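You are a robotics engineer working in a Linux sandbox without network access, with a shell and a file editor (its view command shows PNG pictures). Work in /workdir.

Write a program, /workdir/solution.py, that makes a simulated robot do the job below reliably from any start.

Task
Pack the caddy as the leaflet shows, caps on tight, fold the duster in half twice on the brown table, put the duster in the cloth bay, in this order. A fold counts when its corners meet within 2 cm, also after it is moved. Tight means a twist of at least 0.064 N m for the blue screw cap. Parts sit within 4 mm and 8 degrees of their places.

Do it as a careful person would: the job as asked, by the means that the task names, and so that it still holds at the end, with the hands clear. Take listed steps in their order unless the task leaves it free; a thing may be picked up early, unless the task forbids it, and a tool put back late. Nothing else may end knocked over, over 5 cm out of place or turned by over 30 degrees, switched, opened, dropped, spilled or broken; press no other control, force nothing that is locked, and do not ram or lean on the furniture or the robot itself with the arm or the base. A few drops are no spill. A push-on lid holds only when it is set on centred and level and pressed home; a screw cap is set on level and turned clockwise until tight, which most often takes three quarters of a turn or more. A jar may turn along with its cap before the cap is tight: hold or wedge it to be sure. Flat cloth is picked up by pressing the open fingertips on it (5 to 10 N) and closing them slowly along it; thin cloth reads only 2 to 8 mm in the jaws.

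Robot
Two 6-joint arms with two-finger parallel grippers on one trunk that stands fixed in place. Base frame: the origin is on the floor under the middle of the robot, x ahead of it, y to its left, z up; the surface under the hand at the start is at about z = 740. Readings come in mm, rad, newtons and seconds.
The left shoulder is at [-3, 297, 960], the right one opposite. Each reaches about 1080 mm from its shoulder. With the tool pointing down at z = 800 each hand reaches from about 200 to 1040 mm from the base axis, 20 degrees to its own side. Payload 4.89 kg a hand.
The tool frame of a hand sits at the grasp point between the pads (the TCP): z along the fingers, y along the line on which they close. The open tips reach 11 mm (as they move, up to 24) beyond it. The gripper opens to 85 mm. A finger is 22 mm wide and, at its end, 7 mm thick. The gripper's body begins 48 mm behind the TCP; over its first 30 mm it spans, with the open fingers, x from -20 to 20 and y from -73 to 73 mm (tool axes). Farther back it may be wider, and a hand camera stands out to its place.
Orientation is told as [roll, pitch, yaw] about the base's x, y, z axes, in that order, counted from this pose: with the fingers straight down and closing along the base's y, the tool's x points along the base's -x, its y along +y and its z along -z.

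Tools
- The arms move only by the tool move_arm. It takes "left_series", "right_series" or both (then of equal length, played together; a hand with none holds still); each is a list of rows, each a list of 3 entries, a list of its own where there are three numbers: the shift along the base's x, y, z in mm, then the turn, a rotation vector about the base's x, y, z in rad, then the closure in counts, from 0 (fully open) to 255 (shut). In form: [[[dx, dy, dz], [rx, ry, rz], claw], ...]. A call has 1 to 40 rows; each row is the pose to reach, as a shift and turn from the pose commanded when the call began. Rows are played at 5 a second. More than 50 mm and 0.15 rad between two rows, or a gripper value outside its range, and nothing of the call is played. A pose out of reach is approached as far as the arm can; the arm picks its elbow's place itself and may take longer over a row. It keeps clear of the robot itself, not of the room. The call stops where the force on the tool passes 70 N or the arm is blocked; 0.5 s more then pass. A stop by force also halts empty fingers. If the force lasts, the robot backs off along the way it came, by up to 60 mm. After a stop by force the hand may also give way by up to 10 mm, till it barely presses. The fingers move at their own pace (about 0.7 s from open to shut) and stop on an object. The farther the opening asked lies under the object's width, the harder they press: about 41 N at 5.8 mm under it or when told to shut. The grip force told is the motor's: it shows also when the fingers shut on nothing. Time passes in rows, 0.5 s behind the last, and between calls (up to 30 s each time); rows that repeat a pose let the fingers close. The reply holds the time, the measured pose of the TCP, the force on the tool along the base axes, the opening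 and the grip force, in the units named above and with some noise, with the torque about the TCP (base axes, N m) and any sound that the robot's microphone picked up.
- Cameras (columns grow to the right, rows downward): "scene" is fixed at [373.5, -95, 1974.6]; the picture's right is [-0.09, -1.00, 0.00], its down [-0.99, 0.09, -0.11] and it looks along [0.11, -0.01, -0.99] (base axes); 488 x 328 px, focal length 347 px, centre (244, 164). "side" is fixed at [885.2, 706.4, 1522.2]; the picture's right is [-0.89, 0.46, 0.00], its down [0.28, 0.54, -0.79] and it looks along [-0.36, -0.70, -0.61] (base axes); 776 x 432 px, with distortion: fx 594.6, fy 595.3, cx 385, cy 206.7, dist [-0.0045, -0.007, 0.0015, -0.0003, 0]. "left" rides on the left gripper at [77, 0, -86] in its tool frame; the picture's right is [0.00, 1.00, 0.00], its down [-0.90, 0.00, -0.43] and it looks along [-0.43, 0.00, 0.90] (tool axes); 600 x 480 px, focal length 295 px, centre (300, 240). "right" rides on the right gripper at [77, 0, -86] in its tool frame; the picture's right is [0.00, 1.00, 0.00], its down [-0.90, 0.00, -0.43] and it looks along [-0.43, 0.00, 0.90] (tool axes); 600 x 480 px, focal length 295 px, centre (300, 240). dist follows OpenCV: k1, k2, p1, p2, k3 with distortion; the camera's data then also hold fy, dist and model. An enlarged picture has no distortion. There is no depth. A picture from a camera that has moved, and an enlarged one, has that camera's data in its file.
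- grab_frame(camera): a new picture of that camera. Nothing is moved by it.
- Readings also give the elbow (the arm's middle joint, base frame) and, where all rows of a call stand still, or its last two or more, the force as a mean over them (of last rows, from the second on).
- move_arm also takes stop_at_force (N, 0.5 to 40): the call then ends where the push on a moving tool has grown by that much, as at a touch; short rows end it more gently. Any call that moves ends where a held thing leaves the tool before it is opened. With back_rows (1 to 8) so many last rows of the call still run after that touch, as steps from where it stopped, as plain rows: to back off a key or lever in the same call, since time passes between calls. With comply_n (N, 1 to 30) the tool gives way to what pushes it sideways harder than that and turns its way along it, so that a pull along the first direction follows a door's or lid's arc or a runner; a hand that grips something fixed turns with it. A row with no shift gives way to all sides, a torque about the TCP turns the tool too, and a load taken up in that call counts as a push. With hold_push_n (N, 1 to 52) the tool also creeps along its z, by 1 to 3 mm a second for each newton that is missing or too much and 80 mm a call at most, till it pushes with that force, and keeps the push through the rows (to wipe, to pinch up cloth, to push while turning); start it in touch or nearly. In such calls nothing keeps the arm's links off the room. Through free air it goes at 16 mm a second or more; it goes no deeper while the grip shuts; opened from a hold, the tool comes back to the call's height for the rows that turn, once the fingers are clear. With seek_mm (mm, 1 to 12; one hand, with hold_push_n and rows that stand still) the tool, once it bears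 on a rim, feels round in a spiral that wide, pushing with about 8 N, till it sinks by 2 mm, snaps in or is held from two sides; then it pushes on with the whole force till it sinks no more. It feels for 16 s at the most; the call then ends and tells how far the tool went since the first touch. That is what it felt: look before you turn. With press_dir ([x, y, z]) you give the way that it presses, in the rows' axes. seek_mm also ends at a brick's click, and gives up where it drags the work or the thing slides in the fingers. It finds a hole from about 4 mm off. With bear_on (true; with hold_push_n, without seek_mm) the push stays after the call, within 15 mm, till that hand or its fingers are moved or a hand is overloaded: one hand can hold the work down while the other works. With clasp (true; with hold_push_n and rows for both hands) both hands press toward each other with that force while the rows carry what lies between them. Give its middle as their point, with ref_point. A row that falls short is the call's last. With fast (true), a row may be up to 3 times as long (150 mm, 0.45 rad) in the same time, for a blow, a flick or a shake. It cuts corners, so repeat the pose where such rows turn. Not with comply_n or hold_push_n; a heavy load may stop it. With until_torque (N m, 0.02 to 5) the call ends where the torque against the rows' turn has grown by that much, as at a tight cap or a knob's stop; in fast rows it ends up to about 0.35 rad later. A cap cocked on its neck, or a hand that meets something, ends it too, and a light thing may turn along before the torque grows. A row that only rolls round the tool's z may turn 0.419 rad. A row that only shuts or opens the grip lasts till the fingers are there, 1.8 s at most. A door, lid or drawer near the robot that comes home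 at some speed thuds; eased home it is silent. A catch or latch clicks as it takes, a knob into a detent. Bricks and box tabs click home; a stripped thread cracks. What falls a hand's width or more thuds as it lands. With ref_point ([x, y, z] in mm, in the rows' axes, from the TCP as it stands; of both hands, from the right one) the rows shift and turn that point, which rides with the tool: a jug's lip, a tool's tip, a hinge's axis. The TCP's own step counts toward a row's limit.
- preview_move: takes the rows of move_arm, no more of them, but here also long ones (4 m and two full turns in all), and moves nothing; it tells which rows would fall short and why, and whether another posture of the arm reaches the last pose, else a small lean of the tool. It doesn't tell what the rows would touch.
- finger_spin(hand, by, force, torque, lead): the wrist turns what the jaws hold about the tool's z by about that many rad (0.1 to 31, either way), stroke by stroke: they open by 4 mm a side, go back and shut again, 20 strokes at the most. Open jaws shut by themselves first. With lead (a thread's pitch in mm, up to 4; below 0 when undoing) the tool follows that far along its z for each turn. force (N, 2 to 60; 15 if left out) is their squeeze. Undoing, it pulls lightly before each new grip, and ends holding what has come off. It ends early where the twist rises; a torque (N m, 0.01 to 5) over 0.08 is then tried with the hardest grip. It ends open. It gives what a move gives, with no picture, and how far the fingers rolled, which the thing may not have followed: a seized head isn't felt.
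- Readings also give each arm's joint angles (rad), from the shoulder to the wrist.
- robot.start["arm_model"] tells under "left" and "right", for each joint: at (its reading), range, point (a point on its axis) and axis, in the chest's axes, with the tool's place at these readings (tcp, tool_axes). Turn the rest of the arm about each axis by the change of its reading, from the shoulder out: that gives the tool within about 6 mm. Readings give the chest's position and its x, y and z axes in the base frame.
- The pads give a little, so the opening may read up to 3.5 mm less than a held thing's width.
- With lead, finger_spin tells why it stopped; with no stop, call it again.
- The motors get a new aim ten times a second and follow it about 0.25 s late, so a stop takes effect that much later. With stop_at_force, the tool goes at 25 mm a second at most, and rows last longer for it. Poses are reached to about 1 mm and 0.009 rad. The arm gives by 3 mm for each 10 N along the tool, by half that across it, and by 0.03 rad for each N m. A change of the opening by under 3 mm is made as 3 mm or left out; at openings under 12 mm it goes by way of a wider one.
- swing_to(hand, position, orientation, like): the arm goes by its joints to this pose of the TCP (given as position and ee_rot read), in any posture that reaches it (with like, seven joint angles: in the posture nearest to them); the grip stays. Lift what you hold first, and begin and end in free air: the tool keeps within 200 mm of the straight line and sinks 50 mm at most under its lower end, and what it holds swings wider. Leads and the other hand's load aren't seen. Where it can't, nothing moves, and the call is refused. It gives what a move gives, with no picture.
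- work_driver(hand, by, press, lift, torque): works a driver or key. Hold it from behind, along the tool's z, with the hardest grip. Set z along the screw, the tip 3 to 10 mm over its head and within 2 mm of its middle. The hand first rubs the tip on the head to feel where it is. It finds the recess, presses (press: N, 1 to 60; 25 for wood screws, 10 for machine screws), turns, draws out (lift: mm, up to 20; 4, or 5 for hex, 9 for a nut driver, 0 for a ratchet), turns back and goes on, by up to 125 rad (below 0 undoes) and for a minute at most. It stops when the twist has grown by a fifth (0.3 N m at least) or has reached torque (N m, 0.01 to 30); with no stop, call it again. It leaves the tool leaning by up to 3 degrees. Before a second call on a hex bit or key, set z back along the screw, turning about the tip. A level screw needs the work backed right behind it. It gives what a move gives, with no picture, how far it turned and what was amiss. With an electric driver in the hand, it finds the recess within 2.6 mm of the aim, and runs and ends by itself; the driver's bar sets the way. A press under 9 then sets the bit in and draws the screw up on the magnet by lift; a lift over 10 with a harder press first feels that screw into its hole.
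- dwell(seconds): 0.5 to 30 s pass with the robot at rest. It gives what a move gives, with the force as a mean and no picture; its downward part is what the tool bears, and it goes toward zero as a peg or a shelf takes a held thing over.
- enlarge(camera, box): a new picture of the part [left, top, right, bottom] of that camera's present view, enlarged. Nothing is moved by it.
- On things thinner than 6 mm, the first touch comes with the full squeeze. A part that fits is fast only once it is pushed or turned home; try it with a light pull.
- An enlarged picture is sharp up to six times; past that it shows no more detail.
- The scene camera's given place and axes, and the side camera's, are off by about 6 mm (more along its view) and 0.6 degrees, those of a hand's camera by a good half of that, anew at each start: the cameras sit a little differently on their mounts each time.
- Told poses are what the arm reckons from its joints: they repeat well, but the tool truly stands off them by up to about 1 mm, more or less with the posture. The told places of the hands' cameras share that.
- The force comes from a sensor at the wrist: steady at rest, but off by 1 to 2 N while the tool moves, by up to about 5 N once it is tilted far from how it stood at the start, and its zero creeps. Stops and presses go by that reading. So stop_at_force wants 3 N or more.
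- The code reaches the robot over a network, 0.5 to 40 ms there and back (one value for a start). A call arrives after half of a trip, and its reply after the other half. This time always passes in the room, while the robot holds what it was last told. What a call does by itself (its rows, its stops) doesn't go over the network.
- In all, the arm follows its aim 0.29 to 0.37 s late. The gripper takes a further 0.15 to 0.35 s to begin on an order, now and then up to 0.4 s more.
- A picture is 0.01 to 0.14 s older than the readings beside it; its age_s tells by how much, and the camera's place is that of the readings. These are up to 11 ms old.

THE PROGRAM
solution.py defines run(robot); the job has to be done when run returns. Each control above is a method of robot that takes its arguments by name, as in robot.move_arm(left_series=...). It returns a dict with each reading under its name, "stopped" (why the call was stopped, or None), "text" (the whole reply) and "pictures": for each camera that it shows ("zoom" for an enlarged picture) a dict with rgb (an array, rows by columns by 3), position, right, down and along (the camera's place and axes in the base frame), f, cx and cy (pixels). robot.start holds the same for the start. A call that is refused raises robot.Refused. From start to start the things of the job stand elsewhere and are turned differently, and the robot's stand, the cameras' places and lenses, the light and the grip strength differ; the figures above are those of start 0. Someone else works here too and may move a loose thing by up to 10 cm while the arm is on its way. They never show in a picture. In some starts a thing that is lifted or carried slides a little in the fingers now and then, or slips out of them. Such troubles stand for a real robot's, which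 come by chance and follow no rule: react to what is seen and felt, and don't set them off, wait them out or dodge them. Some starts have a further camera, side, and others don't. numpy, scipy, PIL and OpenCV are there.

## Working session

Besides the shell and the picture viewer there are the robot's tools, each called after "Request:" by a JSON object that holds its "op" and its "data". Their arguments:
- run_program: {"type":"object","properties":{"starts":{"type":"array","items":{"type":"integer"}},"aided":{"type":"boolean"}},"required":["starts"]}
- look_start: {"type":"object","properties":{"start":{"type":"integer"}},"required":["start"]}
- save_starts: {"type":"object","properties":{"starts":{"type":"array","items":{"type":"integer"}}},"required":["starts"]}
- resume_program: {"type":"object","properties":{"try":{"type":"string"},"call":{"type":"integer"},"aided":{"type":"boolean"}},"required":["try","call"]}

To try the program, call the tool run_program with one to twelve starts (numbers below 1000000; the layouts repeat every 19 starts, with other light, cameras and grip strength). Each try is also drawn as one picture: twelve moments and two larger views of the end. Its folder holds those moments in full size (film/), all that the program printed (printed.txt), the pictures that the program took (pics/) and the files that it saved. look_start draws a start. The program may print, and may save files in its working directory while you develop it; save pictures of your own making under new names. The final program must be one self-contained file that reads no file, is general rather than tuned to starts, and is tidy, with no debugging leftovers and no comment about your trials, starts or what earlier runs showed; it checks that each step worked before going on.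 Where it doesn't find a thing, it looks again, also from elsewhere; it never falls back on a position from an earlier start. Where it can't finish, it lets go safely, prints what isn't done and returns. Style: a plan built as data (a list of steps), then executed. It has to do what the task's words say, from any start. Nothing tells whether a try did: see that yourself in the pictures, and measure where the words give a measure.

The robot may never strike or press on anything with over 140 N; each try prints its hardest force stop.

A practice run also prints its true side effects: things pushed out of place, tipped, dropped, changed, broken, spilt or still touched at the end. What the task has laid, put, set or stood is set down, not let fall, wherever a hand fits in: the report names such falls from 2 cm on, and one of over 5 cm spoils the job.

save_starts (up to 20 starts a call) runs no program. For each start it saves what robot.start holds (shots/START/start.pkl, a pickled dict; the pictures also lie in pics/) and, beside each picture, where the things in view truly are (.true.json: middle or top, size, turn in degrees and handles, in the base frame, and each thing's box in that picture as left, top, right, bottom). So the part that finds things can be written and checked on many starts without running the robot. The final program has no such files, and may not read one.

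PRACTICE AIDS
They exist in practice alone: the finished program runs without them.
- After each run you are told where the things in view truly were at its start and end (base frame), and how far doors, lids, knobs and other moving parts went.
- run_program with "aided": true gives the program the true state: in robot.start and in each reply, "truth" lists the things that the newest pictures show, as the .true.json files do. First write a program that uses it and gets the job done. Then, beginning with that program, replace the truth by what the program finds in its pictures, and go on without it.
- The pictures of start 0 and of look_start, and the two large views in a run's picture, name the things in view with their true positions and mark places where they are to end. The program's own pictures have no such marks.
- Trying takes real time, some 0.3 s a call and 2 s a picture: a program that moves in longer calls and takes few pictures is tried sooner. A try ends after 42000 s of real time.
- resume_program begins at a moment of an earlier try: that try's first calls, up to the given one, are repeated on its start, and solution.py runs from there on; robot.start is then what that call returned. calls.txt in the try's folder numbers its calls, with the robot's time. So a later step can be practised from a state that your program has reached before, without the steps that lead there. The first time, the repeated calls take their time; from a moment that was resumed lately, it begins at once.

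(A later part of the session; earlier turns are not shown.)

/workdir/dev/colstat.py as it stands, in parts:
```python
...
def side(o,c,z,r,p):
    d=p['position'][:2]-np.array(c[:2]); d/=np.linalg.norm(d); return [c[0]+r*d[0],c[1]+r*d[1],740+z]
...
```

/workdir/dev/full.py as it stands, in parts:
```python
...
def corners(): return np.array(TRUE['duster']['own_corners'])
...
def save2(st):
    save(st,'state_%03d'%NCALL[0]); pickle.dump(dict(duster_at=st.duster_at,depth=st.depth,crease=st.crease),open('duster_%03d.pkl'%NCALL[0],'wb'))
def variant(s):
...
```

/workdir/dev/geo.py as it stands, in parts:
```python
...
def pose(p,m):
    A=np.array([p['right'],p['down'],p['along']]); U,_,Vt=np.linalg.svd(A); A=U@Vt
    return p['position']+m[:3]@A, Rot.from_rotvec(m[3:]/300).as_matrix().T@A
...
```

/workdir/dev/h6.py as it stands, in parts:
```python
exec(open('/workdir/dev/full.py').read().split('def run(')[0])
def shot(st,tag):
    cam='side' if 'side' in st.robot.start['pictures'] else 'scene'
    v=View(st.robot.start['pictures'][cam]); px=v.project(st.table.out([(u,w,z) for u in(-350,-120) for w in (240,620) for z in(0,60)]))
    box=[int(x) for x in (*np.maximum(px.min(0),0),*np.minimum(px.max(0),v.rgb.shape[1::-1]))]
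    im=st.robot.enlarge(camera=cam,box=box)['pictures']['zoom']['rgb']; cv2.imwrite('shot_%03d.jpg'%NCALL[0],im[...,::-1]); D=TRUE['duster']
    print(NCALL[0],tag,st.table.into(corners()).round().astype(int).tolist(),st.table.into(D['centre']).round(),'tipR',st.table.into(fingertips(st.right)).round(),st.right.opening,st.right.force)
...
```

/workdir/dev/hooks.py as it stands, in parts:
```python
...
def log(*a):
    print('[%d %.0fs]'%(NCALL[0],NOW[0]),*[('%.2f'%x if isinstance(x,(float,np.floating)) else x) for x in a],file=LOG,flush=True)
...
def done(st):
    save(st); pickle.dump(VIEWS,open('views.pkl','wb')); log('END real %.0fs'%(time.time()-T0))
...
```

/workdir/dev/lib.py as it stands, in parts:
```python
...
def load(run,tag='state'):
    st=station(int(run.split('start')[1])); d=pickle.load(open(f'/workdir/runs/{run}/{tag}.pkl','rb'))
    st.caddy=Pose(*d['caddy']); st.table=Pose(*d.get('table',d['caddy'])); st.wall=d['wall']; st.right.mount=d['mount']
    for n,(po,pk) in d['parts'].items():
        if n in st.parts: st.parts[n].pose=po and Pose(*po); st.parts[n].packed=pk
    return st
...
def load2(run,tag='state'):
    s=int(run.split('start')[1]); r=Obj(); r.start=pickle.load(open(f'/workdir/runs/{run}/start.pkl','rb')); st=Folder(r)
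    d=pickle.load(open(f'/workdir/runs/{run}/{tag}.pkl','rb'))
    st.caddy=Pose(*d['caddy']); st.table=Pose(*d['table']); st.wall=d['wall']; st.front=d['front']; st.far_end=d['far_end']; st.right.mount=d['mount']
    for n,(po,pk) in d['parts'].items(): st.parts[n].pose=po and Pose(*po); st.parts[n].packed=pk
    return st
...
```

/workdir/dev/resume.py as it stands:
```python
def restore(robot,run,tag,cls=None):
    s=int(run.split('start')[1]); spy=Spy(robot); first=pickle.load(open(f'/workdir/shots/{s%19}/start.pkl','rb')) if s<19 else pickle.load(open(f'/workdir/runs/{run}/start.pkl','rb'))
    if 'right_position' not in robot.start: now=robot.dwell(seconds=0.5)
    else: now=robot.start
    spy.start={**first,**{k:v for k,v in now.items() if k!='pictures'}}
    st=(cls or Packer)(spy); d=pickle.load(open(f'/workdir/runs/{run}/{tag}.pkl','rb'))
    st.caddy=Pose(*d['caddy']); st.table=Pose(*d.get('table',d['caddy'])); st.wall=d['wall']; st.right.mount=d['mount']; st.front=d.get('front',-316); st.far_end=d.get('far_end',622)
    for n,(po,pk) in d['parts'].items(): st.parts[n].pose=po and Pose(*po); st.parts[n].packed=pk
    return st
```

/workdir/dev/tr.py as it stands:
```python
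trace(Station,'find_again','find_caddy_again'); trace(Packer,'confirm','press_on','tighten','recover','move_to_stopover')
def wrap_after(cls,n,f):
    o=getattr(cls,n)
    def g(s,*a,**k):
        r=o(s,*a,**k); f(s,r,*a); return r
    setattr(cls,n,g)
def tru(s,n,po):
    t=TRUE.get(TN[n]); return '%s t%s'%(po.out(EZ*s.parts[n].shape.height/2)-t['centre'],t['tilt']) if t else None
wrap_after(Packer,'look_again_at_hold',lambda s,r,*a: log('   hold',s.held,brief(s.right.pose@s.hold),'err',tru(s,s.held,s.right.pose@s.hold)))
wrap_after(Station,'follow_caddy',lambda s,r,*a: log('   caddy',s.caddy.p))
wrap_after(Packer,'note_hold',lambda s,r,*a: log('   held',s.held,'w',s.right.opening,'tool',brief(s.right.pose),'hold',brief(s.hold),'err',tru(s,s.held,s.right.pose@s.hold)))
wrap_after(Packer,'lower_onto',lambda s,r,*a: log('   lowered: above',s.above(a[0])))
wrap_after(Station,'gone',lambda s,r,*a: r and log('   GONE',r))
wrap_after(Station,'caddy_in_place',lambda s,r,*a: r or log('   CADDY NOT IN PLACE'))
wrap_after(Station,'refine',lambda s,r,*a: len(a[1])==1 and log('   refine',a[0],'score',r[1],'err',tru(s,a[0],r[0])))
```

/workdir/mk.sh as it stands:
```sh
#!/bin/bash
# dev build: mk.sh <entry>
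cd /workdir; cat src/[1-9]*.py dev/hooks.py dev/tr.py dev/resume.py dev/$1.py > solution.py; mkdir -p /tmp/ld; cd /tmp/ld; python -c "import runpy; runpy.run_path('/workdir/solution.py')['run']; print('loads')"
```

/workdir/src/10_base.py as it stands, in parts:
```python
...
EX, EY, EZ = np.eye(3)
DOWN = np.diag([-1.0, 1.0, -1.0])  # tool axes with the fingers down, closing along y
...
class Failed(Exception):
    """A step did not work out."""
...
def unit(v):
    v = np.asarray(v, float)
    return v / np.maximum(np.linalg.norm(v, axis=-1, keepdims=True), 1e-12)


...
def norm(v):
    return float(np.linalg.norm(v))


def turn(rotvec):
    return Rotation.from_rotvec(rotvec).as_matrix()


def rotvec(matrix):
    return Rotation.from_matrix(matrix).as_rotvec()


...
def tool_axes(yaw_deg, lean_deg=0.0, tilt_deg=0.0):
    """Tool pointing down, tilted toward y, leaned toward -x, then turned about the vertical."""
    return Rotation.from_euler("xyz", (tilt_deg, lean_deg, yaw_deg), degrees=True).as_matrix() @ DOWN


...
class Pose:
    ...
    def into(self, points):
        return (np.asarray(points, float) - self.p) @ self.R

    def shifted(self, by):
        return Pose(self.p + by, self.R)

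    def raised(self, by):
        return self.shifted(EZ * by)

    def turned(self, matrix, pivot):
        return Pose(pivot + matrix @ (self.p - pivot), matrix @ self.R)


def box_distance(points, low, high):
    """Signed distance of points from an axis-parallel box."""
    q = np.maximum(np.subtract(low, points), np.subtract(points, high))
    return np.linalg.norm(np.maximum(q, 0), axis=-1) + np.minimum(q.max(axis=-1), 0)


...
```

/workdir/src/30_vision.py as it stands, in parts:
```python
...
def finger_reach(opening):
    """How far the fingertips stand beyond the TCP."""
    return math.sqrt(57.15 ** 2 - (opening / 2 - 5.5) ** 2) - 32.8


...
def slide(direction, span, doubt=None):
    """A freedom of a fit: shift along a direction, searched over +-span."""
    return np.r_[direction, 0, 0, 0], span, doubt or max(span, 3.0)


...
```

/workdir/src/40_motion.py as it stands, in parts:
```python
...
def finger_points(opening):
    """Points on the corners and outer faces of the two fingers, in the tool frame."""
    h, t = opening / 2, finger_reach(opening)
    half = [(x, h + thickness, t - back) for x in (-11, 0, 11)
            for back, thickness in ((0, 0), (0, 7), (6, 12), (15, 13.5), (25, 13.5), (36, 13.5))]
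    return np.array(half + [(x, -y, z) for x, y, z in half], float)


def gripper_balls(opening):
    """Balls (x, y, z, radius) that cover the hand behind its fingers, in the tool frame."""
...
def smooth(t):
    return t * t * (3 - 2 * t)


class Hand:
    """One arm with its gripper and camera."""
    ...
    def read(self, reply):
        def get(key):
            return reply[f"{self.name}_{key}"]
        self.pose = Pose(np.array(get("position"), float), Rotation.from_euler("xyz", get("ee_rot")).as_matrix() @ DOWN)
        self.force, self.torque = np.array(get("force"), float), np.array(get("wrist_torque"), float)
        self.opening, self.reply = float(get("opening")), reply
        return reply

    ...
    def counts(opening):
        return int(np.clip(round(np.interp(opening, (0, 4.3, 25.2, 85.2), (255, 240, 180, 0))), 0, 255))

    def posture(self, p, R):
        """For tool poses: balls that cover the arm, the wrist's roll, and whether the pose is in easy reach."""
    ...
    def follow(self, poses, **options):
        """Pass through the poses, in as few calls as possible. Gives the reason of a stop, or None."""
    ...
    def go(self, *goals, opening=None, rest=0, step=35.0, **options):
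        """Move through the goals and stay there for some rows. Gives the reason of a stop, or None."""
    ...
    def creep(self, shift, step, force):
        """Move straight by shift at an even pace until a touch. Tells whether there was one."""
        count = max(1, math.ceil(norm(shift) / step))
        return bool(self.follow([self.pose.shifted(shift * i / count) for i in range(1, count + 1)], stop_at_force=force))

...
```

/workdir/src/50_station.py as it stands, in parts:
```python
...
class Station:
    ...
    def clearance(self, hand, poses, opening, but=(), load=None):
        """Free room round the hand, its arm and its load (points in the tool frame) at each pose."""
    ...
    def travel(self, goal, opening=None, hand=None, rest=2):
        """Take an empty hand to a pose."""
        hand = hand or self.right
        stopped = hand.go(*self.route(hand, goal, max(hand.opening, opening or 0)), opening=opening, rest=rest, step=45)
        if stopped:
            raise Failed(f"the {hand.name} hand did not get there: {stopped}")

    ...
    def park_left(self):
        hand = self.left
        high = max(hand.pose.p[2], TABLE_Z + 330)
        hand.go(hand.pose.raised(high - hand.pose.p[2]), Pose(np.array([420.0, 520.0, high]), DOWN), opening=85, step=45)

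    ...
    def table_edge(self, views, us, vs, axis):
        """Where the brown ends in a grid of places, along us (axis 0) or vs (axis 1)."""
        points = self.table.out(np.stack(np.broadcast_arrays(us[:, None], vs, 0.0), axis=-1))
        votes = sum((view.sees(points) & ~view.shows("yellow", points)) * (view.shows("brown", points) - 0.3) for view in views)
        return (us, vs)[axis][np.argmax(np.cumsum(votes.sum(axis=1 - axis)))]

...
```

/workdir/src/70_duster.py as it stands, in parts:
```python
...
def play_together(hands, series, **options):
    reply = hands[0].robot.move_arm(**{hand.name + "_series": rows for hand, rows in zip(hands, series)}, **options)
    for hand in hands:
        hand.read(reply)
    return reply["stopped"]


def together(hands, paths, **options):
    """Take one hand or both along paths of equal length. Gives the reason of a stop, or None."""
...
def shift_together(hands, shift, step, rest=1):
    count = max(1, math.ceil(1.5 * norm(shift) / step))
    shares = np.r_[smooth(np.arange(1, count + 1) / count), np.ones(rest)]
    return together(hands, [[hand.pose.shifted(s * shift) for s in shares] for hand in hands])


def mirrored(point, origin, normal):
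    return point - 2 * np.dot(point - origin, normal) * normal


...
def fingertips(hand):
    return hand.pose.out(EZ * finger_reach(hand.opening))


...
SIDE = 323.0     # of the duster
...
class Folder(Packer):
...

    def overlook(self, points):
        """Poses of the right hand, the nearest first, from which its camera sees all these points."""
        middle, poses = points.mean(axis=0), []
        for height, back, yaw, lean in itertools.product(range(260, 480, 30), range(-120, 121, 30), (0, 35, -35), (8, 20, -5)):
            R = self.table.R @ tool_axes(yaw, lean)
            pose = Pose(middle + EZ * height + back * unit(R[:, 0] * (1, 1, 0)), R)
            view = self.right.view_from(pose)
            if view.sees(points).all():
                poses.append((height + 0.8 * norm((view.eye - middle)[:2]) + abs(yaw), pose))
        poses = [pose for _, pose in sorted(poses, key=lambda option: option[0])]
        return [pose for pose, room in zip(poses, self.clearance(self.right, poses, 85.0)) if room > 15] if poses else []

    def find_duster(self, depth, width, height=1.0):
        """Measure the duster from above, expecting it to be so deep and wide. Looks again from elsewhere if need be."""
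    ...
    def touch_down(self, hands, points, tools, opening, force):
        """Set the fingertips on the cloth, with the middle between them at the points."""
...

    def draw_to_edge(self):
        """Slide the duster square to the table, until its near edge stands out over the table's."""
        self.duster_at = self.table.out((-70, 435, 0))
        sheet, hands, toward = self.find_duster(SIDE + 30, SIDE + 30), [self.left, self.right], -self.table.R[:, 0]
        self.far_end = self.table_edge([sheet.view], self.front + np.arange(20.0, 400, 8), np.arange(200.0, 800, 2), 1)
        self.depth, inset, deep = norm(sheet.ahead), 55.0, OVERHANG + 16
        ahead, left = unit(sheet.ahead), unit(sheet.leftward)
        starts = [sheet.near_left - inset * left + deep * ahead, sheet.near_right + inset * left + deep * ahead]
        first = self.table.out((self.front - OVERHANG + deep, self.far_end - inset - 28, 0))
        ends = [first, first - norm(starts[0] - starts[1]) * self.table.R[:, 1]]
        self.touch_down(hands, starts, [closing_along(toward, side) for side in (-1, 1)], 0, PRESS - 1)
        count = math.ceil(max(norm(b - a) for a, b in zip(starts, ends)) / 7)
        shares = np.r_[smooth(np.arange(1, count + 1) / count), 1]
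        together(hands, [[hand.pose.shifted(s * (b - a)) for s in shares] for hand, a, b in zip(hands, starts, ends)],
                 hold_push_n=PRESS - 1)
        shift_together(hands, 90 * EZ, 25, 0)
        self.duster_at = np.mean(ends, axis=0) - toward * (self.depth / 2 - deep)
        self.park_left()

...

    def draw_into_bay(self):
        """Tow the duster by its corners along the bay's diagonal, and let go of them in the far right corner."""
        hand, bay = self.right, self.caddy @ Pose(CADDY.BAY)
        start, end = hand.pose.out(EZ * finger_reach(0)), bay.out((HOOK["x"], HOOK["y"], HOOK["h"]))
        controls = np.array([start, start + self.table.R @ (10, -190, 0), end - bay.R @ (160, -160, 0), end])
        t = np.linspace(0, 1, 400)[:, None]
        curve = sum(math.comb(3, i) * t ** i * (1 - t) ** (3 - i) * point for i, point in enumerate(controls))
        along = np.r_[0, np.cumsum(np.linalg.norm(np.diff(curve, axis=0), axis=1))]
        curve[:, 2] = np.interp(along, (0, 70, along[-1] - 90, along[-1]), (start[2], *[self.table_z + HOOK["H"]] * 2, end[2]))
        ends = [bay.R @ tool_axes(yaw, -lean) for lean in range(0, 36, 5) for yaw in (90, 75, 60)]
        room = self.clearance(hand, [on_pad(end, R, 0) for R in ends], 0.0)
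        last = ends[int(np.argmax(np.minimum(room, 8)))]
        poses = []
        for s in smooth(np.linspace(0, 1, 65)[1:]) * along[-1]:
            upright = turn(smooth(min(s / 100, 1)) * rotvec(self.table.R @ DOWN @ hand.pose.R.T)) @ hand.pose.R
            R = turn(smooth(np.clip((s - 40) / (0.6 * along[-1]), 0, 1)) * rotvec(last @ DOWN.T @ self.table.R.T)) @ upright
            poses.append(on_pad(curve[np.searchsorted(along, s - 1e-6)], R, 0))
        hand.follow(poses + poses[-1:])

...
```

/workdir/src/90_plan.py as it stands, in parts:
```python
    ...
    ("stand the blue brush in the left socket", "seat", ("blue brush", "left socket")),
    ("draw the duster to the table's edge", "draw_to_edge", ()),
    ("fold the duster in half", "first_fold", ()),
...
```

View /workdir/view/b.png

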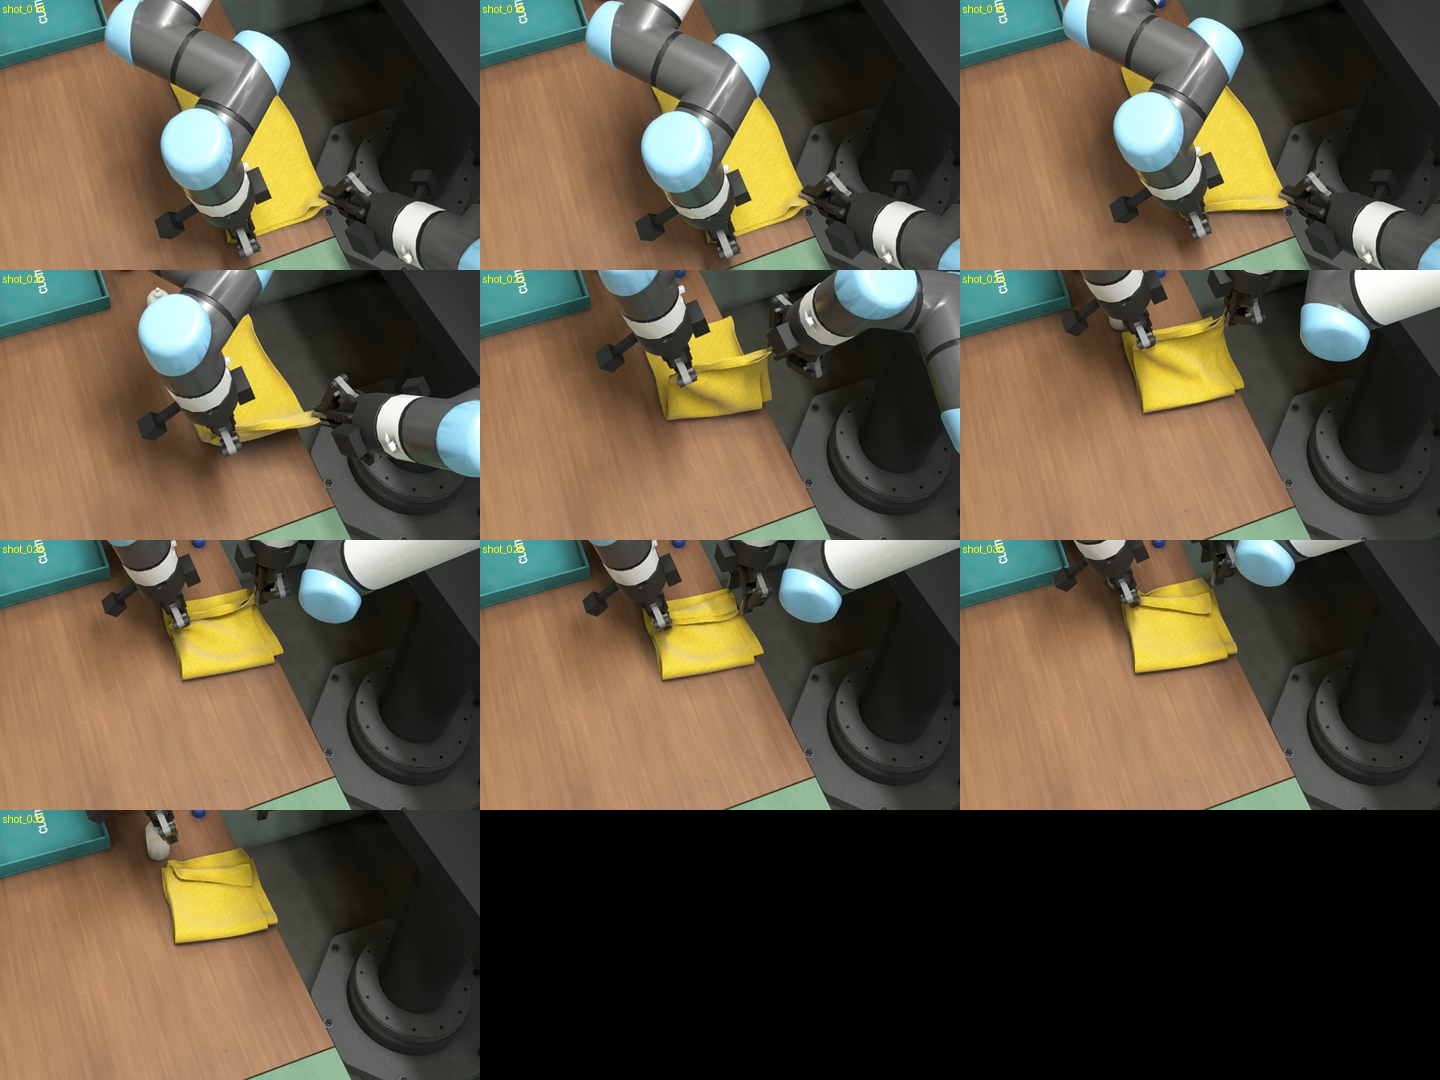

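```bash
cd /workdir; ls runs/042_start15/*.pkl; cat > dev/h7.py <<'EOF'
exec(open('/workdir/dev/full.py').read().split('def run(')[0])
def run(robot):
    RUN='042_start15'; n=sorted(glob.glob(f'/workdir/runs/{RUN}/duster_*.pkl'))[1][-7:-4]
    st=restore(robot,RUN,'state_'+n,Folder); st.__dict__.update(pickle.load(open(f'/workdir/runs/{RUN}/duster_{n}.pkl','rb')))
    hand=st.right
    def pk(tag):
        s=st.find_duster(SIDE/2,SIDE/2,6); c=st.table.into(corners()); print(tag,c[1].round(),(c[[2,3,0]]-c[1]).round().astype(int).tolist(),st.table.into(s.corners)[:,:2].round().astype(int).tolist()); return s
    s=pk('start')
    for tag,at,w,F,shift,ang in (('corner',(35,35),0,6,(30,0,0),0),('mid',(80,80),0,6,(30,0,0),0),('mid3',(80,80),0,3,(0,30,0),0),('twist',(80,80),85,8,(0,0,0),45)):
        p=s.near_right+unit(s.ahead)*at[0]+unit(s.leftward)*at[1]+EZ*12
        st.touch_down([hand],[p],[st.table.R@DOWN],w,F); z=st.table.into(fingertips(hand))[2]
        N=12; o=hand.pose
        hand.follow([o.turned(turn(EZ*math.radians(ang)*t),o.p).shifted(st.table.R@shift*t) for t in smooth(np.linspace(0,1,N+1)[1:])],hold_push_n=F); f=hand.force
        hand.go(hand.pose.raised(60)); print(z,f); s=pk(tag)
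    done(st)
EOF
./mk.sh h7
```

```text
runs/042_start15/duster_039.pkl
runs/042_start15/duster_060.pkl
runs/042_start15/start.pkl
runs/042_start15/state.pkl
runs/042_start15/state_039.pkl
runs/042_start15/state_060.pkl
runs/042_start15/views.pkl
loads
```

Request:
{"op": "resume_program", "data": {"try": "042_start15", "call": 60, "aided": true}}

```text
start 15: the program ran to its end; ended at 280 s after 35 calls; force stops 0; side effects: none; picture: runs/044_start15/film.png
truly, at the start (base frame, mm): dropper bottle middle [549.0, -211.0, 785.0], turned 15.0 degrees; red spray can middle [580.0, -301.0, 793.0], turned -64.0 degrees; dust blower middle [594.0, -403.0, 796.0], turned -101.0 degrees; polish jar middle [604.0, -514.0, 764.0], turned -72.0 degrees; swab tube middle [602.0, -610.0, 778.0], turned 83.0 degrees; soft dusting brush middle [490.0, -557.0, 759.0], turned -9.0 degrees; stiff flux brush middle [526.0, -563.0, 759.0], turned -9.0 degrees; blue screw cap middle [714.0, -183.0, 750.0], turned 180.0 degrees; red snap cap middle [490.0, -292.0, 755.0], turned -47.0 degrees; green push cap middle [469.0, -430.0, 748.0], turned -63.0 degrees; duster middle [656.0, 27.0, 741.0], its own corners [[495.0, 200.0, 742.0], [486.0, -123.0, 741.0], [809.0, -138.0, 741.0], [818.0, 185.0, 741.0]], 100% lying open; brown table top [794.0, -220.0, 740.0], turned -90.0 degrees; cloth bay top [759.0, -333.0, 746.0], turned -90.0 degrees; brush rest middle [511.0, -546.0, 749.0], turned -99.0 degrees; label middle [702.0, 325.0, 815.0], turned -90.0 degrees; wire reel middle [554.0, 345.0, 750.0], turned -90.0 degrees
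truly, at the end (base frame, mm): dropper bottle middle [549.0, -211.0, 785.0], turned 15.0 degrees; red spray can middle [580.0, -301.0, 793.0], turned -64.0 degrees; dust blower middle [594.0, -403.0, 796.0], turned -101.0 degrees; polish jar middle [604.0, -514.0, 764.0], turned -72.0 degrees; swab tube middle [602.0, -610.0, 778.0], turned 83.0 degrees; soft dusting brush middle [490.0, -557.0, 759.0], turned -9.0 degrees; stiff flux brush middle [526.0, -563.0, 759.0], turned -9.0 degrees; blue screw cap middle [714.0, -183.0, 750.0], turned 180.0 degrees; red snap cap middle [490.0, -292.0, 755.0], turned -47.0 degrees; green push cap middle [469.0, -430.0, 748.0], turned -63.0 degrees; duster middle [564.0, -22.0, 745.0], its own corners [[565.0, -135.0, 744.0], [568.0, -126.0, 741.0], [570.0, -129.0, 742.0], [570.0, -131.0, 744.0]], 27% lying open; brown table top [794.0, -220.0, 740.0], turned -90.0 degrees; cloth bay top [759.0, -333.0, 746.0], turned -90.0 degrees; mailer right front ear middle [517.0, 539.0, 741.0], turned to -0.0 degrees (shut 90.0, open 0.0); mailer right outer wall middle [606.0, 530.0, 741.0], turned to -0.0 degrees (shut 90.0, open 0.0); mailer right wall top middle [606.0, 495.0, 741.0], turned to 0.0 degrees (shut 90.0, open 0.0)
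truly, parts that move: mailer right front ear turns from 90 (shut) to 0 (open) degrees: -0 at the start, -0 to -0 on the way, -0 at the end; mailer right outer wall turns from 90 (shut) to 0 (open) degrees: -0 at the start, -0 to -0 on the way, -0 at the end; mailer right wall top turns from 90 (shut) to 0 (open) degrees: 0 at the start, 0 to 0 on the way, 0 at the end; mailer right inner wall turns from 90 (shut) to 0 (open) degrees: 0 at the start, 0 to 0 on the way, 0 at the end
start [-323.  280.    1.] [[0, -4, 2], [-1, -5, 3], [-8, -4, 2]] [[-330, 433], [-329, 276], [-162, 272], [-165, 428]]
3.6655769132378264 [-2.   0.2  5.6]
corner [-293.  277.    2.] [[0, -3, 1], [-2, -5, 3], [-9, -4, 3]] [[-311, 431], [-301, 273], [-132, 282], [-147, 436]]
3.165721421304282 [-2.7  0.3  5.1]
mid [-265.  278.    2.] [[0, -3, 1], [-2, -5, 3], [-9, -4, 3]] [[-284, 431], [-272, 273], [-105, 282], [-117, 435]]
4.36601043628127 [-0.1 -1.3  1.6]
mid3 [-265.  307.    2.] [[0, -4, 1], [-2, -5, 3], [-8, -5, 3]] [[-285, 461], [-272, 303], [-104, 310], [-120, 467]]
3.750966516966285 [ 0.4 -0.5  7. ]
twist [-191.  284.    2.] [[2, -3, 1], [2, -5, 3], [-3, -9, 3]] [[-197, 498], [-311, 377], [-192, 275], [-79, 400]]
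```

```bash
cd /workdir; cp src/70_duster.py dev/old70c.py; cat > /tmp/new.py <<'EOF'
import re
s=open('/workdir/src/70_duster.py').read()
a=s.index('def mirrored('); b=s.index('    def overlook(')
s=s[:a]+'''def camera_toward(direction):
    """Tool pointing down, with its camera on the side of a level direction."""
    return np.c_[direction, np.cross(-EZ, direction), -EZ]


def on_pad(point, R, opening):
    """The tool's pose with the tip of the pad of its lower finger at a point."""
    return Pose(point - R @ (0, -math.copysign(opening / 2, R[2, 1]), finger_reach(opening)), R)


def fingertips(hand):
    return hand.pose.out(EZ * finger_reach(hand.opening))


def move_upper_fingers(hands, tips, tools, openings):
    """Take the jaws through their openings, keeping the lower pads where they are."""
    return play_together(hands, [[hand.rows([on_pad(tip, R, max(w, 4))])[0][:2] + [hand.counts(w)] for w in widths]
                                 for hand, tip, R, widths in zip(hands, tips, tools, openings)])


SIDE = 323.0     # of the duster
PRESS = 7.0      # of the fingertips on the cloth
OVERHANG = 21.0  # the duster's near edge is slid this far over the table's, so that a finger gets under its corners
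HOOK = dict(depth=16.0, over=22, top=1.5, push=1, H=70.0, h=14.0, release=36, sweep=10, x=42, y=-68,
            bias=4, short=(48, 54), lane=385, lay=14, arc=105, slack=3, back=0, lane2=400)


class Folder(Packer):
    """Folds the duster and lays it in the cloth bay."""

    def __init__(self, robot):
        super().__init__(robot)
        self.hands = [self.left, self.right]
        self.duster_at = None  # where the duster's middle should be by now

'''+s[b:]
a=s.index('    def draw_to_edge('); b=s.index('    def draw_into_bay(')
s=s[:a]+'''    def slide(self, sheet, edge, overhang, lane, grips, opening=0.0):
        """Press on the cloth and slide it, until an edge (its left end first) runs along the table's front edge.

        The edge's middle ends at y = lane of the table. The grips are (hand, point, tool axes).
        """
        hands, points, tools = zip(*grips)
        along = self.table.R.T @ (edge[0] - edge[1])
        angle, goal = math.atan2(along[0], along[1]), self.table.out((self.front - overhang, lane, 0))
        shift = goal - turn(EZ * angle) @ (np.mean(edge, axis=0) - sheet.middle) - sheet.middle
        self.touch_down(hands, points, tools, opening, PRESS)
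        count, paths = min(39, math.ceil((norm(shift) + 130 * abs(angle)) / 7) + 2), [[] for _ in hands]
        for share in np.r_[smooth(np.arange(1, count + 1) / count), 1]:
            spin = turn(EZ * angle * share)
            nearest = self.table.into((sheet.corners - sheet.middle) @ spin.T + sheet.middle + share * shift)[:, 0].min()
            aside = self.table.R[:, 0] * max(0.0, self.front - OVERHANG - 4 - nearest)
            for hand, path in zip(hands, paths):
                path.append(hand.pose.turned(spin, sheet.middle).shifted(share * shift + aside))
        together(hands, paths, hold_push_n=PRESS)
        shift_together(hands, 90 * EZ, 25, 0)
        self.duster_at = sheet.middle + shift
        if self.left in hands:
            self.park_left()

    def two_grips(self, middle, reach):
        """Grips for both hands, so far to either side of a point: the left hand's is the way of reach."""
        return [(hand, middle + side * reach, camera_toward(side * unit(reach))) for hand, side in zip(self.hands, (1, -1))]

    def draw_near(self):
        """Slide the duster square to the table and up to its front edge."""
        self.duster_at = self.table.out((-70, 435, 0))
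        sheet = self.find_duster(SIDE + 30, SIDE + 30)
        self.far_end = self.table_edge([sheet.view], self.front + np.arange(20.0, 400, 8), np.arange(200.0, 800, 2), 1)
        grips = self.two_grips(sheet.middle - 0.42 * sheet.ahead, 0.33 * sheet.leftward)
        self.slide(sheet, (sheet.near_left, sheet.near_right), -8, self.far_end - SIDE / 2 - 28, grips)

    def pinch(self, edges, way):
        """Pinch up the cloth at two points of its edge. The inner finger stays put while the outer one pushes the hem in."""
        opening, outside, across = 36.0, 3.0, np.cross(way, EZ)
        points = [edge + way * (opening / 2 - outside) for edge in edges]
        self.touch_down(self.hands, points, [camera_toward(across), camera_toward(-across)], opening, PRESS)
        claws = np.r_[np.linspace(self.left.claw, 255, 9)[1:], 255, 255]
        rows = [[(way * min(i / 7, 1) * (opening / 2 + 1)).tolist(), [0, 0, 0], int(claw)] for i, claw in enumerate(claws)]
        play_together(self.hands, [rows, rows], hold_push_n=PRESS, press_dir=[0, 0, -1])
        self.left.claw = self.right.claw = 255

    def first_fold(self):
        """Fold the far half onto the near half."""
        sheet, hands, inset, height = self.find_duster(SIDE, SIDE), self.hands, 62.0, 16.0
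        across = unit(sheet.far_left - sheet.far_right)
        way = np.cross(EZ, across)
        edges = [sheet.edge(point, -way) for point in (sheet.far_left - inset * across, sheet.far_right + inset * across)]
        places = [sheet.edge(point - HOOK["bias"] * across, way)
                  for point in (sheet.near_left - inset * across, sheet.near_right + inset * across)]
        self.pinch(edges, way)
        paths = []
        for hand, place, short in zip(hands, places, HOOK["short"]):
            shift = place - way * short + EZ * height - fingertips(hand)
            paths.append([hand.pose.shifted(shift * smooth(t) + EZ * 100 * math.sin(math.pi * t) ** 0.9)
                          for t in np.linspace(0, 1, 24)[1:]])
        together(hands, paths)
        self.left.claw = self.right.claw = Hand.counts(16)
        shift_together(hands, 0 * EZ, 1, 4)
        shift_together(hands, 45 * way, 7)
        shift_together(hands, 90 * EZ, 35, 0)
        self.duster_at = sheet.middle - sheet.ahead / 4
        self.park_left()

    def overhangs(self, sheet):
        """How far the two near corners stand out over the table's edge."""
        return self.front - self.table.into([sheet.near_left, sheet.near_right])[:, 0]

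    def turn_strip(self):
        """Slide the once folded duster round, so that its left end overhangs the table's front edge."""
        sheet = self.find_duster(SIDE / 2, SIDE, 4)
        self.slide(sheet, (sheet.far_left, sheet.near_left), OVERHANG, HOOK["lane"], self.two_grips(sheet.middle, 0.37 * sheet.leftward))
        for _ in range(3):
            sheet = self.find_duster(SIDE, SIDE / 2, 4)
            if np.abs(self.overhangs(sheet) - OVERHANG).max() < 3.5:
                break
            self.slide(sheet, (sheet.near_left, sheet.near_right), OVERHANG, HOOK["lane"], self.two_grips(sheet.middle, -0.37 * sheet.ahead))
        return sheet

    def hook_poses(self, hand, hem, suits):
        """Tool axes, opening, and the way of the lower fingertip under a near corner, from the hand's own side."""
        options, depth, inward = [], HOOK["depth"], hand.inward
        for tilt, yaw, lean in itertools.product(range(30, 51, 5), (-20, -10, 0, 5, 10), (0, 5, 10, 15, 25)):
            R = self.table.R @ tool_axes(inward * yaw, lean, inward * tilt)
            opening = min(85.0, (depth + HOOK["over"]) / abs(R[2, 1]))
            shape, balls = on_pad(np.zeros(3), self.table.R.T @ R, opening), gripper_balls(opening)
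            points = np.vstack([np.c_[finger_points(opening), np.zeros(30 + 6)], balls])
            for out in range(10, 22):
                slab = box_distance(shape.out(points[:, :3]), (out, -999, -999), (999, 999, depth)) - points[:, 3]
                if slab.min() > 1.5:
                    under, held = depth * math.tan(math.radians(tilt)) + 2, depth / math.cos(math.radians(tilt)) + HOOK["push"]
                    tips = self.table.out([(self.front - out, hem + inward * v, z) for v, z in (
                        (-18, 50), (-18, -depth), (under, -depth), (held, HOOK["top"] + 0.2 * lean))])
                    options.append((tilt - 2 * out - 1.5 * lean - 0.6 * abs(yaw), R, opening, tips))
                    break
        for _, R, opening, tips in sorted(options, key=lambda option: -option[0]):
            poses = [on_pad(tip, R, opening) for tip in tips] + [on_pad(tips[-1], R, 4)]
            if hand.posture(np.array([pose.p for pose in poses]), np.array([R] * len(poses)))[2].all() and suits(hand, tips[-1], R):
                return R, opening, tips
        raise Failed("the hand cannot get under the duster")

    def hook(self, hands, sheet, suits=lambda hand, tip, R: True):
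        """Put one finger of each hand under the overhanging corner on its side, and shut the other finger on it."""
        outline = self.table.into(sheet.outline)
        hems = [hand.inward * (hand.inward * outline[outline[:, 0] < self.front + 5, 1]).min() for hand in hands]
        tools, openings, ways = zip(*(self.hook_poses(hand, hem, suits) for hand, hem in zip(hands, hems)))
        for hand, R, opening, tips in reversed(list(zip(hands, tools, openings, ways))):
            self.travel(on_pad(tips[0], R, opening), opening, hand, rest=0)
            hand.go(on_pad(tips[1], R, opening).raised(HOOK["depth"] + 8), step=20)
            hand.creep(on_pad(tips[1], R, opening).p - hand.pose.p, 4, 8)
        shares = np.r_[np.linspace(1, 2, 8), np.linspace(2, 3, 7)[1:], 3]
        together(hands, [[on_pad(np.array([np.interp(s, range(4), c) for c in tips.T]), R, opening) for s in shares]
                         for R, opening, tips in zip(tools, openings, ways)])
        move_upper_fingers(hands, [tips[-1] for tips in ways], tools, [np.r_[np.linspace(w, 0, 9)[1:], 0, 0] for w in openings])
        for hand in hands:
            hand.claw = 255

    def roll_over(self, hand, start, R, goal):
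        """Poses that carry a corner, held from the side, in an arc to its place, turning it upside down."""
        ahead, roll = self.table.R[:, 0], hand.inward * math.pi * EZ
        last = (np.eye(3) - 2 * np.outer(ahead, ahead)) @ R @ np.diag([1, -1, 1])
        rest = rotvec(last @ (R @ turn(roll)).T)
        return [on_pad(start + (goal - start) * smooth(t) + (EZ * HOOK["arc"] + hand.inward * self.table.R[:, 1] * HOOK["slack"]) * math.sin(math.pi * t) ** 0.9,
                       turn(t * rest) @ R @ turn(t * roll), 0) for t in np.linspace(0, 1, 31)[1:]]

    def second_fold(self):
        """Fold the near half of the strip onto the far half, holding its end from both sides."""
        sheet, hands = self.turn_strip(), self.hands
        ahead = self.table.R[:, 0]
        ends = {self.left: (sheet.near_left, sheet.far_left), self.right: (sheet.near_right, sheet.far_right)}

        def place(hand, tip):
            near, far = ends[hand]
            offset = (tip - near) * (1, 1, 0)
            return far + offset - ahead * (2 * offset @ ahead + HOOK["back"]) + EZ * HOOK["lay"]

        def suits(hand, tip, R):
            return self.clearance(hand, self.roll_over(hand, tip, R, place(hand, tip)), 4.0).min() > 4

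        self.hook(hands, sheet, suits)
        goals = [place(hand, fingertips(hand)) for hand in hands]
        paths = [self.roll_over(hand, fingertips(hand), hand.pose.R, goal) for hand, goal in zip(hands, goals)]
        together(hands, [path[:24] for path in paths])
        together(hands, [path[24:] + path[-1:] for path in paths])
        tools = [path[-1].R for path in paths]
        move_upper_fingers(hands, goals, tools, [(8, 14, 20, 20, 20)] * 2)
        for hand in hands:
            hand.claw = hand.counts(20)
        together(hands, [[on_pad(goal - hand.inward * self.table.R[:, 1] * 45 * s + EZ * 8 * s, R, 20) for s in np.linspace(0, 1, 9)[1:]]
                         for hand, goal, R in zip(hands, goals, tools)])
        shift_together(hands, 90 * EZ, 35, 0)
        self.duster_at = sheet.middle + sheet.ahead / 4
        self.park_left()

    def turn_square(self):
        """Slide the folded duster round, so that its corners overhang the table's front edge."""
        sheet = self.find_duster(SIDE / 2, SIDE / 2, 4)
        corner, edge = sheet.far_right, (sheet.near_right, sheet.far_right)
        for _ in range(3):
            inward = unit(sheet.middle - corner)
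            grip = (self.right, corner + 95 * inward + 8 * EZ, camera_toward(np.cross(EZ, inward)))
            self.slide(sheet, edge, OVERHANG, HOOK["lane2"], [grip], 85.0)
            sheet = self.find_duster(SIDE / 2, SIDE / 2, 4)
            corner, edge = sheet.near_right, (sheet.near_left, sheet.near_right)
            if abs(self.overhangs(sheet)[1] - OVERHANG) < 3.5:
                break
        return sheet

    def grip_corners(self):
        self.hook([self.right], self.turn_square())

'''+s[b:]
open('/workdir/src/70_duster.py','w').write(s)
p=open('/workdir/src/90_plan.py').read().replace('''"draw the duster to the table's edge", "draw_to_edge"''','''"draw the duster near", "draw_near"''')
open('/workdir/src/90_plan.py','w').write(p)
f=open('/workdir/dev/full.py').read().replace(",depth=st.depth,crease=st.crease","")
open('/workdir/dev/full.py','w').write(f)
EOF
python /tmp/new.py; cat > dev/g1.py <<'EOF'
exec(open('/workdir/dev/lib.py').read())
st=load2('042_start15'); print(st.far_end, st.front)
for n in st.parts: st.parts[n].pose=None
for c in ((709,-360),(659,-360),(609,-360),(759,-410),(759,-360),(659,-410),(609,-460),(759,-510),(609,-410),(709,-460)):
    st.caddy=st.table=Pose(np.array([*c,740.]))
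    out=[]
    for hand,hem in ((st.left,385+82),(st.right,385-82)):
        def suits(hand,tip,R):
            g=tip+EX*300; g[2]=754
            return st.clearance(hand,st.roll_over(hand,tip,R,g),4.).min()>4
        for su in (lambda *a:True,suits):
          try:
            R,w,tips=st.hook_poses(hand,hem,su); e=Rotation.from_matrix(R@DOWN.T).as_euler('xyz',degrees=True)
            out.append('%s out%d'%(e.round().astype(int).tolist(),st.front-st.table.into(tips[1])[0]))
          except Failed: out.append('none')
    print(c,out)
R=tool_axes(0,0,45); print([p.R[:,0] for p in st.roll_over(st.right,np.zeros(3),R,EX*300)[::7]])
R=tool_axes(0,0,-45); print([p.R[:,0] for p in st.roll_over(st.left,np.zeros(3),R,EX*300)[::7]])
EOF
python dev/g1.py
```

```text
628.0 -315
(709, -360) ['[-50, 0, 10] out13', '[-45, 0, 20] out12', '[50, 0, -10] out13', '[45, 0, -20] out12']
(659, -360) ['[-40, 0, 0] out15', '[-35, 0, 20] out12', '[40, 0, 0] out15', '[45, 15, -20] out12']
(609, -360) ['[-30, 0, 0] out13', '[-35, 25, 20] out15', '[40, 0, 0] out15', '[40, 25, -20] out16']
(759, -410) ['[-50, 0, 10] out13', '[-50, 0, 20] out12', '[50, 0, -10] out13', '[50, 0, -20] out12']
(759, -360) ['[-50, 0, 10] out13', '[-50, 0, 20] out12', '[50, 0, -10] out13', '[50, 0, -20] out12']
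(659, -410) ['[-40, 0, 0] out15', '[-45, 15, 20] out12', '[40, 0, 0] out15', '[35, 0, -20] out12']
(609, -460) ['[-35, 0, 0] out13', 'none', '[35, 10, 0] out15', '[30, 25, -20] out14']
(759, -510) ['[-50, 0, 10] out13', 'none', '[50, 0, -10] out13', '[50, 0, -10] out13']
(609, -410) ['[-40, 0, 0] out15', '[-40, 25, 20] out16', '[30, 0, 0] out13', '[35, 25, -20] out15']
(709, -460) ['[-50, 0, 10] out13', '[-50, 15, 20] out12', '[50, 0, -10] out13', '[50, 0, -10] out13']
[array([-0.99,  0.07,  0.07]), array([-0.67,  0.53,  0.53]), array([-0.  ,  0.71,  0.71]), array([0.67, 0.53, 0.53]), array([0.99, 0.07, 0.07])]
[array([-0.99, -0.07,  0.07]), array([-0.67, -0.53,  0.53]), array([-0.  , -0.71,  0.71]), array([ 0.67, -0.53,  0.53]), array([ 0.99, -0.07,  0.07])]
```

```bash
cd /workdir; cat > dev/g2.py <<'EOF'
exec(open('/workdir/dev/lib.py').read())
st=load2('042_start15')
for n in st.parts: st.parts[n].pose=None
for c in ((709,-360),(609,-460),(759,-510)):
    st.caddy=st.table=Pose(np.array([*c,740.]))
    for hand,hem in ((st.left,385+82),(st.right,385-82)):
        R,w,tips=st.hook_poses(hand,hem,lambda *a:True); tip=tips[-1]; g=tip+EX*300; g[2]=754
        P=st.roll_over(hand,tip,R,g)[::4]; a,roll,easy=hand.posture(np.array([p.p for p in P]),np.array([p.R for p in P]))
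        print(c,hand.name,roll,easy*1,st.clearance(hand,P,4.).round())
r=pickle.load(open('/workdir/shots/0/start.pkl','rb')); print([ (k,v) for k,v in r['arm_model']['left'].items() if k in('range','at')],r['arm_model']['right']['range'])
for h in (Hand(st.robot,'left'),Hand(st.robot,'right')): print(h.posture(h.pose.p,h.pose.R)[1], st.robot.start[h.name+'_joint angles'])
EOF
python dev/g2.py
```

```text
(709, -360) left [-0.38 -0.72 -1.07 -1.41 -1.76 -2.1  -2.45 -2.8 ] [1 1 1 1 1 1 1 1] [ 21.  64.  97. 120. 123. 105.  74.  34.]
(709, -360) right [0.61 0.94 1.26 1.58 1.91 2.24 2.57 2.91] [1 1 1 1 1 1 1 0] [ 19.  64.  97. 120. 118. 101.  66. -99.]
(609, -460) left [-0.71 -1.1  -1.47 -1.82 -2.19 -2.56 -2.95  2.92] [1 1 1 1 1 1 0 0] [ 34.  76. 110. 131. 134. 117. -99. -99.]
(609, -460) right [0.09 0.52 0.94 1.36 1.78 2.2  2.61 3.03] [1 1 1 1 1 1 1 0] [ 34.  78. 112. 133. 135. 118.  87. -99.]
(759, -510) left [-0.88 -1.21 -1.53 -1.84 -2.14 -2.46 -2.78 -3.11] [1 1 1 1 1 1 1 0] [  3.  51.  90. 115. 123. 105.  74. -99.]
(759, -510) right [-0.09  0.29  0.69  1.09  1.48  1.86  2.23  2.59] [1 1 1 1 1 1 1 1] [ 21.  64.  97. 120. 118. 101.  66.  32.]
[('at', [0.47386, 0.34383, 0.0, 1.37706, 1.72072, 1.57097, 0.47298]), ('range', [[-2.96706, 2.96706], [-1.65806, 1.95477], [0.0, 0.0], [0.03491, 2.86234], [-1.15192, 4.76475], [-2.96706, 2.96706], [-3.05433, 3.05433]])] [[-2.96706, 2.96706], [-1.65806, 1.95477], [0.0, 0.0], [0.03491, 2.86234], [-1.15192, 4.76475], [-2.96706, 2.96706], [-3.05433, 3.05433]]
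-0.4496589291179253 [0.449, 0.316, 0.0, 1.421, 1.737, 1.573, 0.449]
-0.651545504362824 [-0.651, -0.513, 0.0, 2.138, 1.625, 1.571, -0.651]
```

```bash
cd /workdir; cat > /tmp/e.py <<'EOF'
s=open('/workdir/src/70_duster.py').read()
a=s.index('    def roll_over('); b=s.index('    def second_fold(')
s=s[:a]+'''    def roll_over(self, hand, start, R, goal):
        """Poses that carry a corner, held from the side, in an arc to its place, turning it nearly upside down."""
        ahead, roll = self.table.R[:, 0], hand.inward * EZ
        mirrored = (np.eye(3) - 2 * np.outer(ahead, ahead)) @ R @ np.diag([1, -1, 1])
        rest, bulge = rotvec(mirrored @ (R @ turn(math.pi * roll)).T), EZ * HOOK["arc"] + hand.inward * HOOK["slack"] * self.table.R[:, 1]
        for angle in np.radians((165, 155, 145)):
            poses = [on_pad(start + (goal - start) * smooth(t) + bulge * math.sin(math.pi * t) ** 0.9,
                            turn(t * rest) @ R @ turn(t * angle * roll), 0) for t in np.linspace(0, 1, 31)[1:]]
            if hand.posture(poses[-1].p, poses[-1].R)[2]:
                break
        return poses

'''+s[b:]
open('/workdir/src/70_duster.py','w').write(s)
EOF
python /tmp/e.py; python dev/g1.py | head -11
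cat > dev/f5.py <<'EOF'
exec(open('/workdir/dev/full.py').read().split('def run(')[0])
exec('def shot('+open('/workdir/dev/h6.py').read().split('def shot(')[1].split('def run(')[0].replace('(-350,-120)','(-350,20)').replace('(240,620)','(220,560)'))
def run(robot):
    RUN='042_start15'; n=sorted(glob.glob(f'/workdir/runs/{RUN}/duster_*.pkl'))[0][-7:-4]
    st=restore(robot,RUN,'state_'+n,Folder); st.__dict__.update(pickle.load(open(f'/workdir/runs/{RUN}/duster_{n}.pkl','rb')))
    o=play_together
    def g(hands,series,**k):
        r=o(hands,series,**k)
        if len(series[0])>6 or len(series[0])==5: shot(st,'%d L%s w%s'%(len(series[0]),st.table.into(fingertips(st.left)).round(),st.left.opening))
        return r
    globals()['play_together']=g
    try:
        st.second_fold(); save2(st); st.grip_corners()
    except Exception as e: log('CRASH',traceback.format_exc()); print('CRASH',repr(e)[:200])
    done(st)
EOF
./mk.sh f5
```

```text
628.0 -315
(709, -360) ['[-50, 0, 10] out13', '[-50, 0, 10] out13', '[50, 0, -10] out13', '[50, 0, -10] out13']
(659, -360) ['[-40, 0, 0] out15', '[-40, 0, 0] out15', '[40, 0, 0] out15', '[40, 0, 0] out15']
(609, -360) ['[-30, 0, 0] out13', '[-30, 0, 0] out13', '[40, 0, 0] out15', '[40, 0, 0] out15']
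(759, -410) ['[-50, 0, 10] out13', '[-50, 0, 10] out13', '[50, 0, -10] out13', '[50, 0, -10] out13']
(759, -360) ['[-50, 0, 10] out13', '[-50, 0, 10] out13', '[50, 0, -10] out13', '[50, 0, -10] out13']
(659, -410) ['[-40, 0, 0] out15', '[-40, 0, 0] out15', '[40, 0, 0] out15', '[40, 0, 0] out15']
(609, -460) ['[-35, 0, 0] out13', '[-30, 0, 10] out13', '[35, 10, 0] out15', '[35, 10, 0] out15']
(759, -510) ['[-50, 0, 10] out13', '[-45, 0, 10] out13', '[50, 0, -10] out13', '[50, 0, -10] out13']
(609, -410) ['[-40, 0, 0] out15', '[-40, 0, 0] out15', '[30, 0, 0] out13', '[30, 0, 0] out13']
(709, -460) ['[-50, 0, 10] out13', '[-50, 0, 10] out13', '[50, 0, -10] out13', '[50, 0, -10] out13']
loads
```

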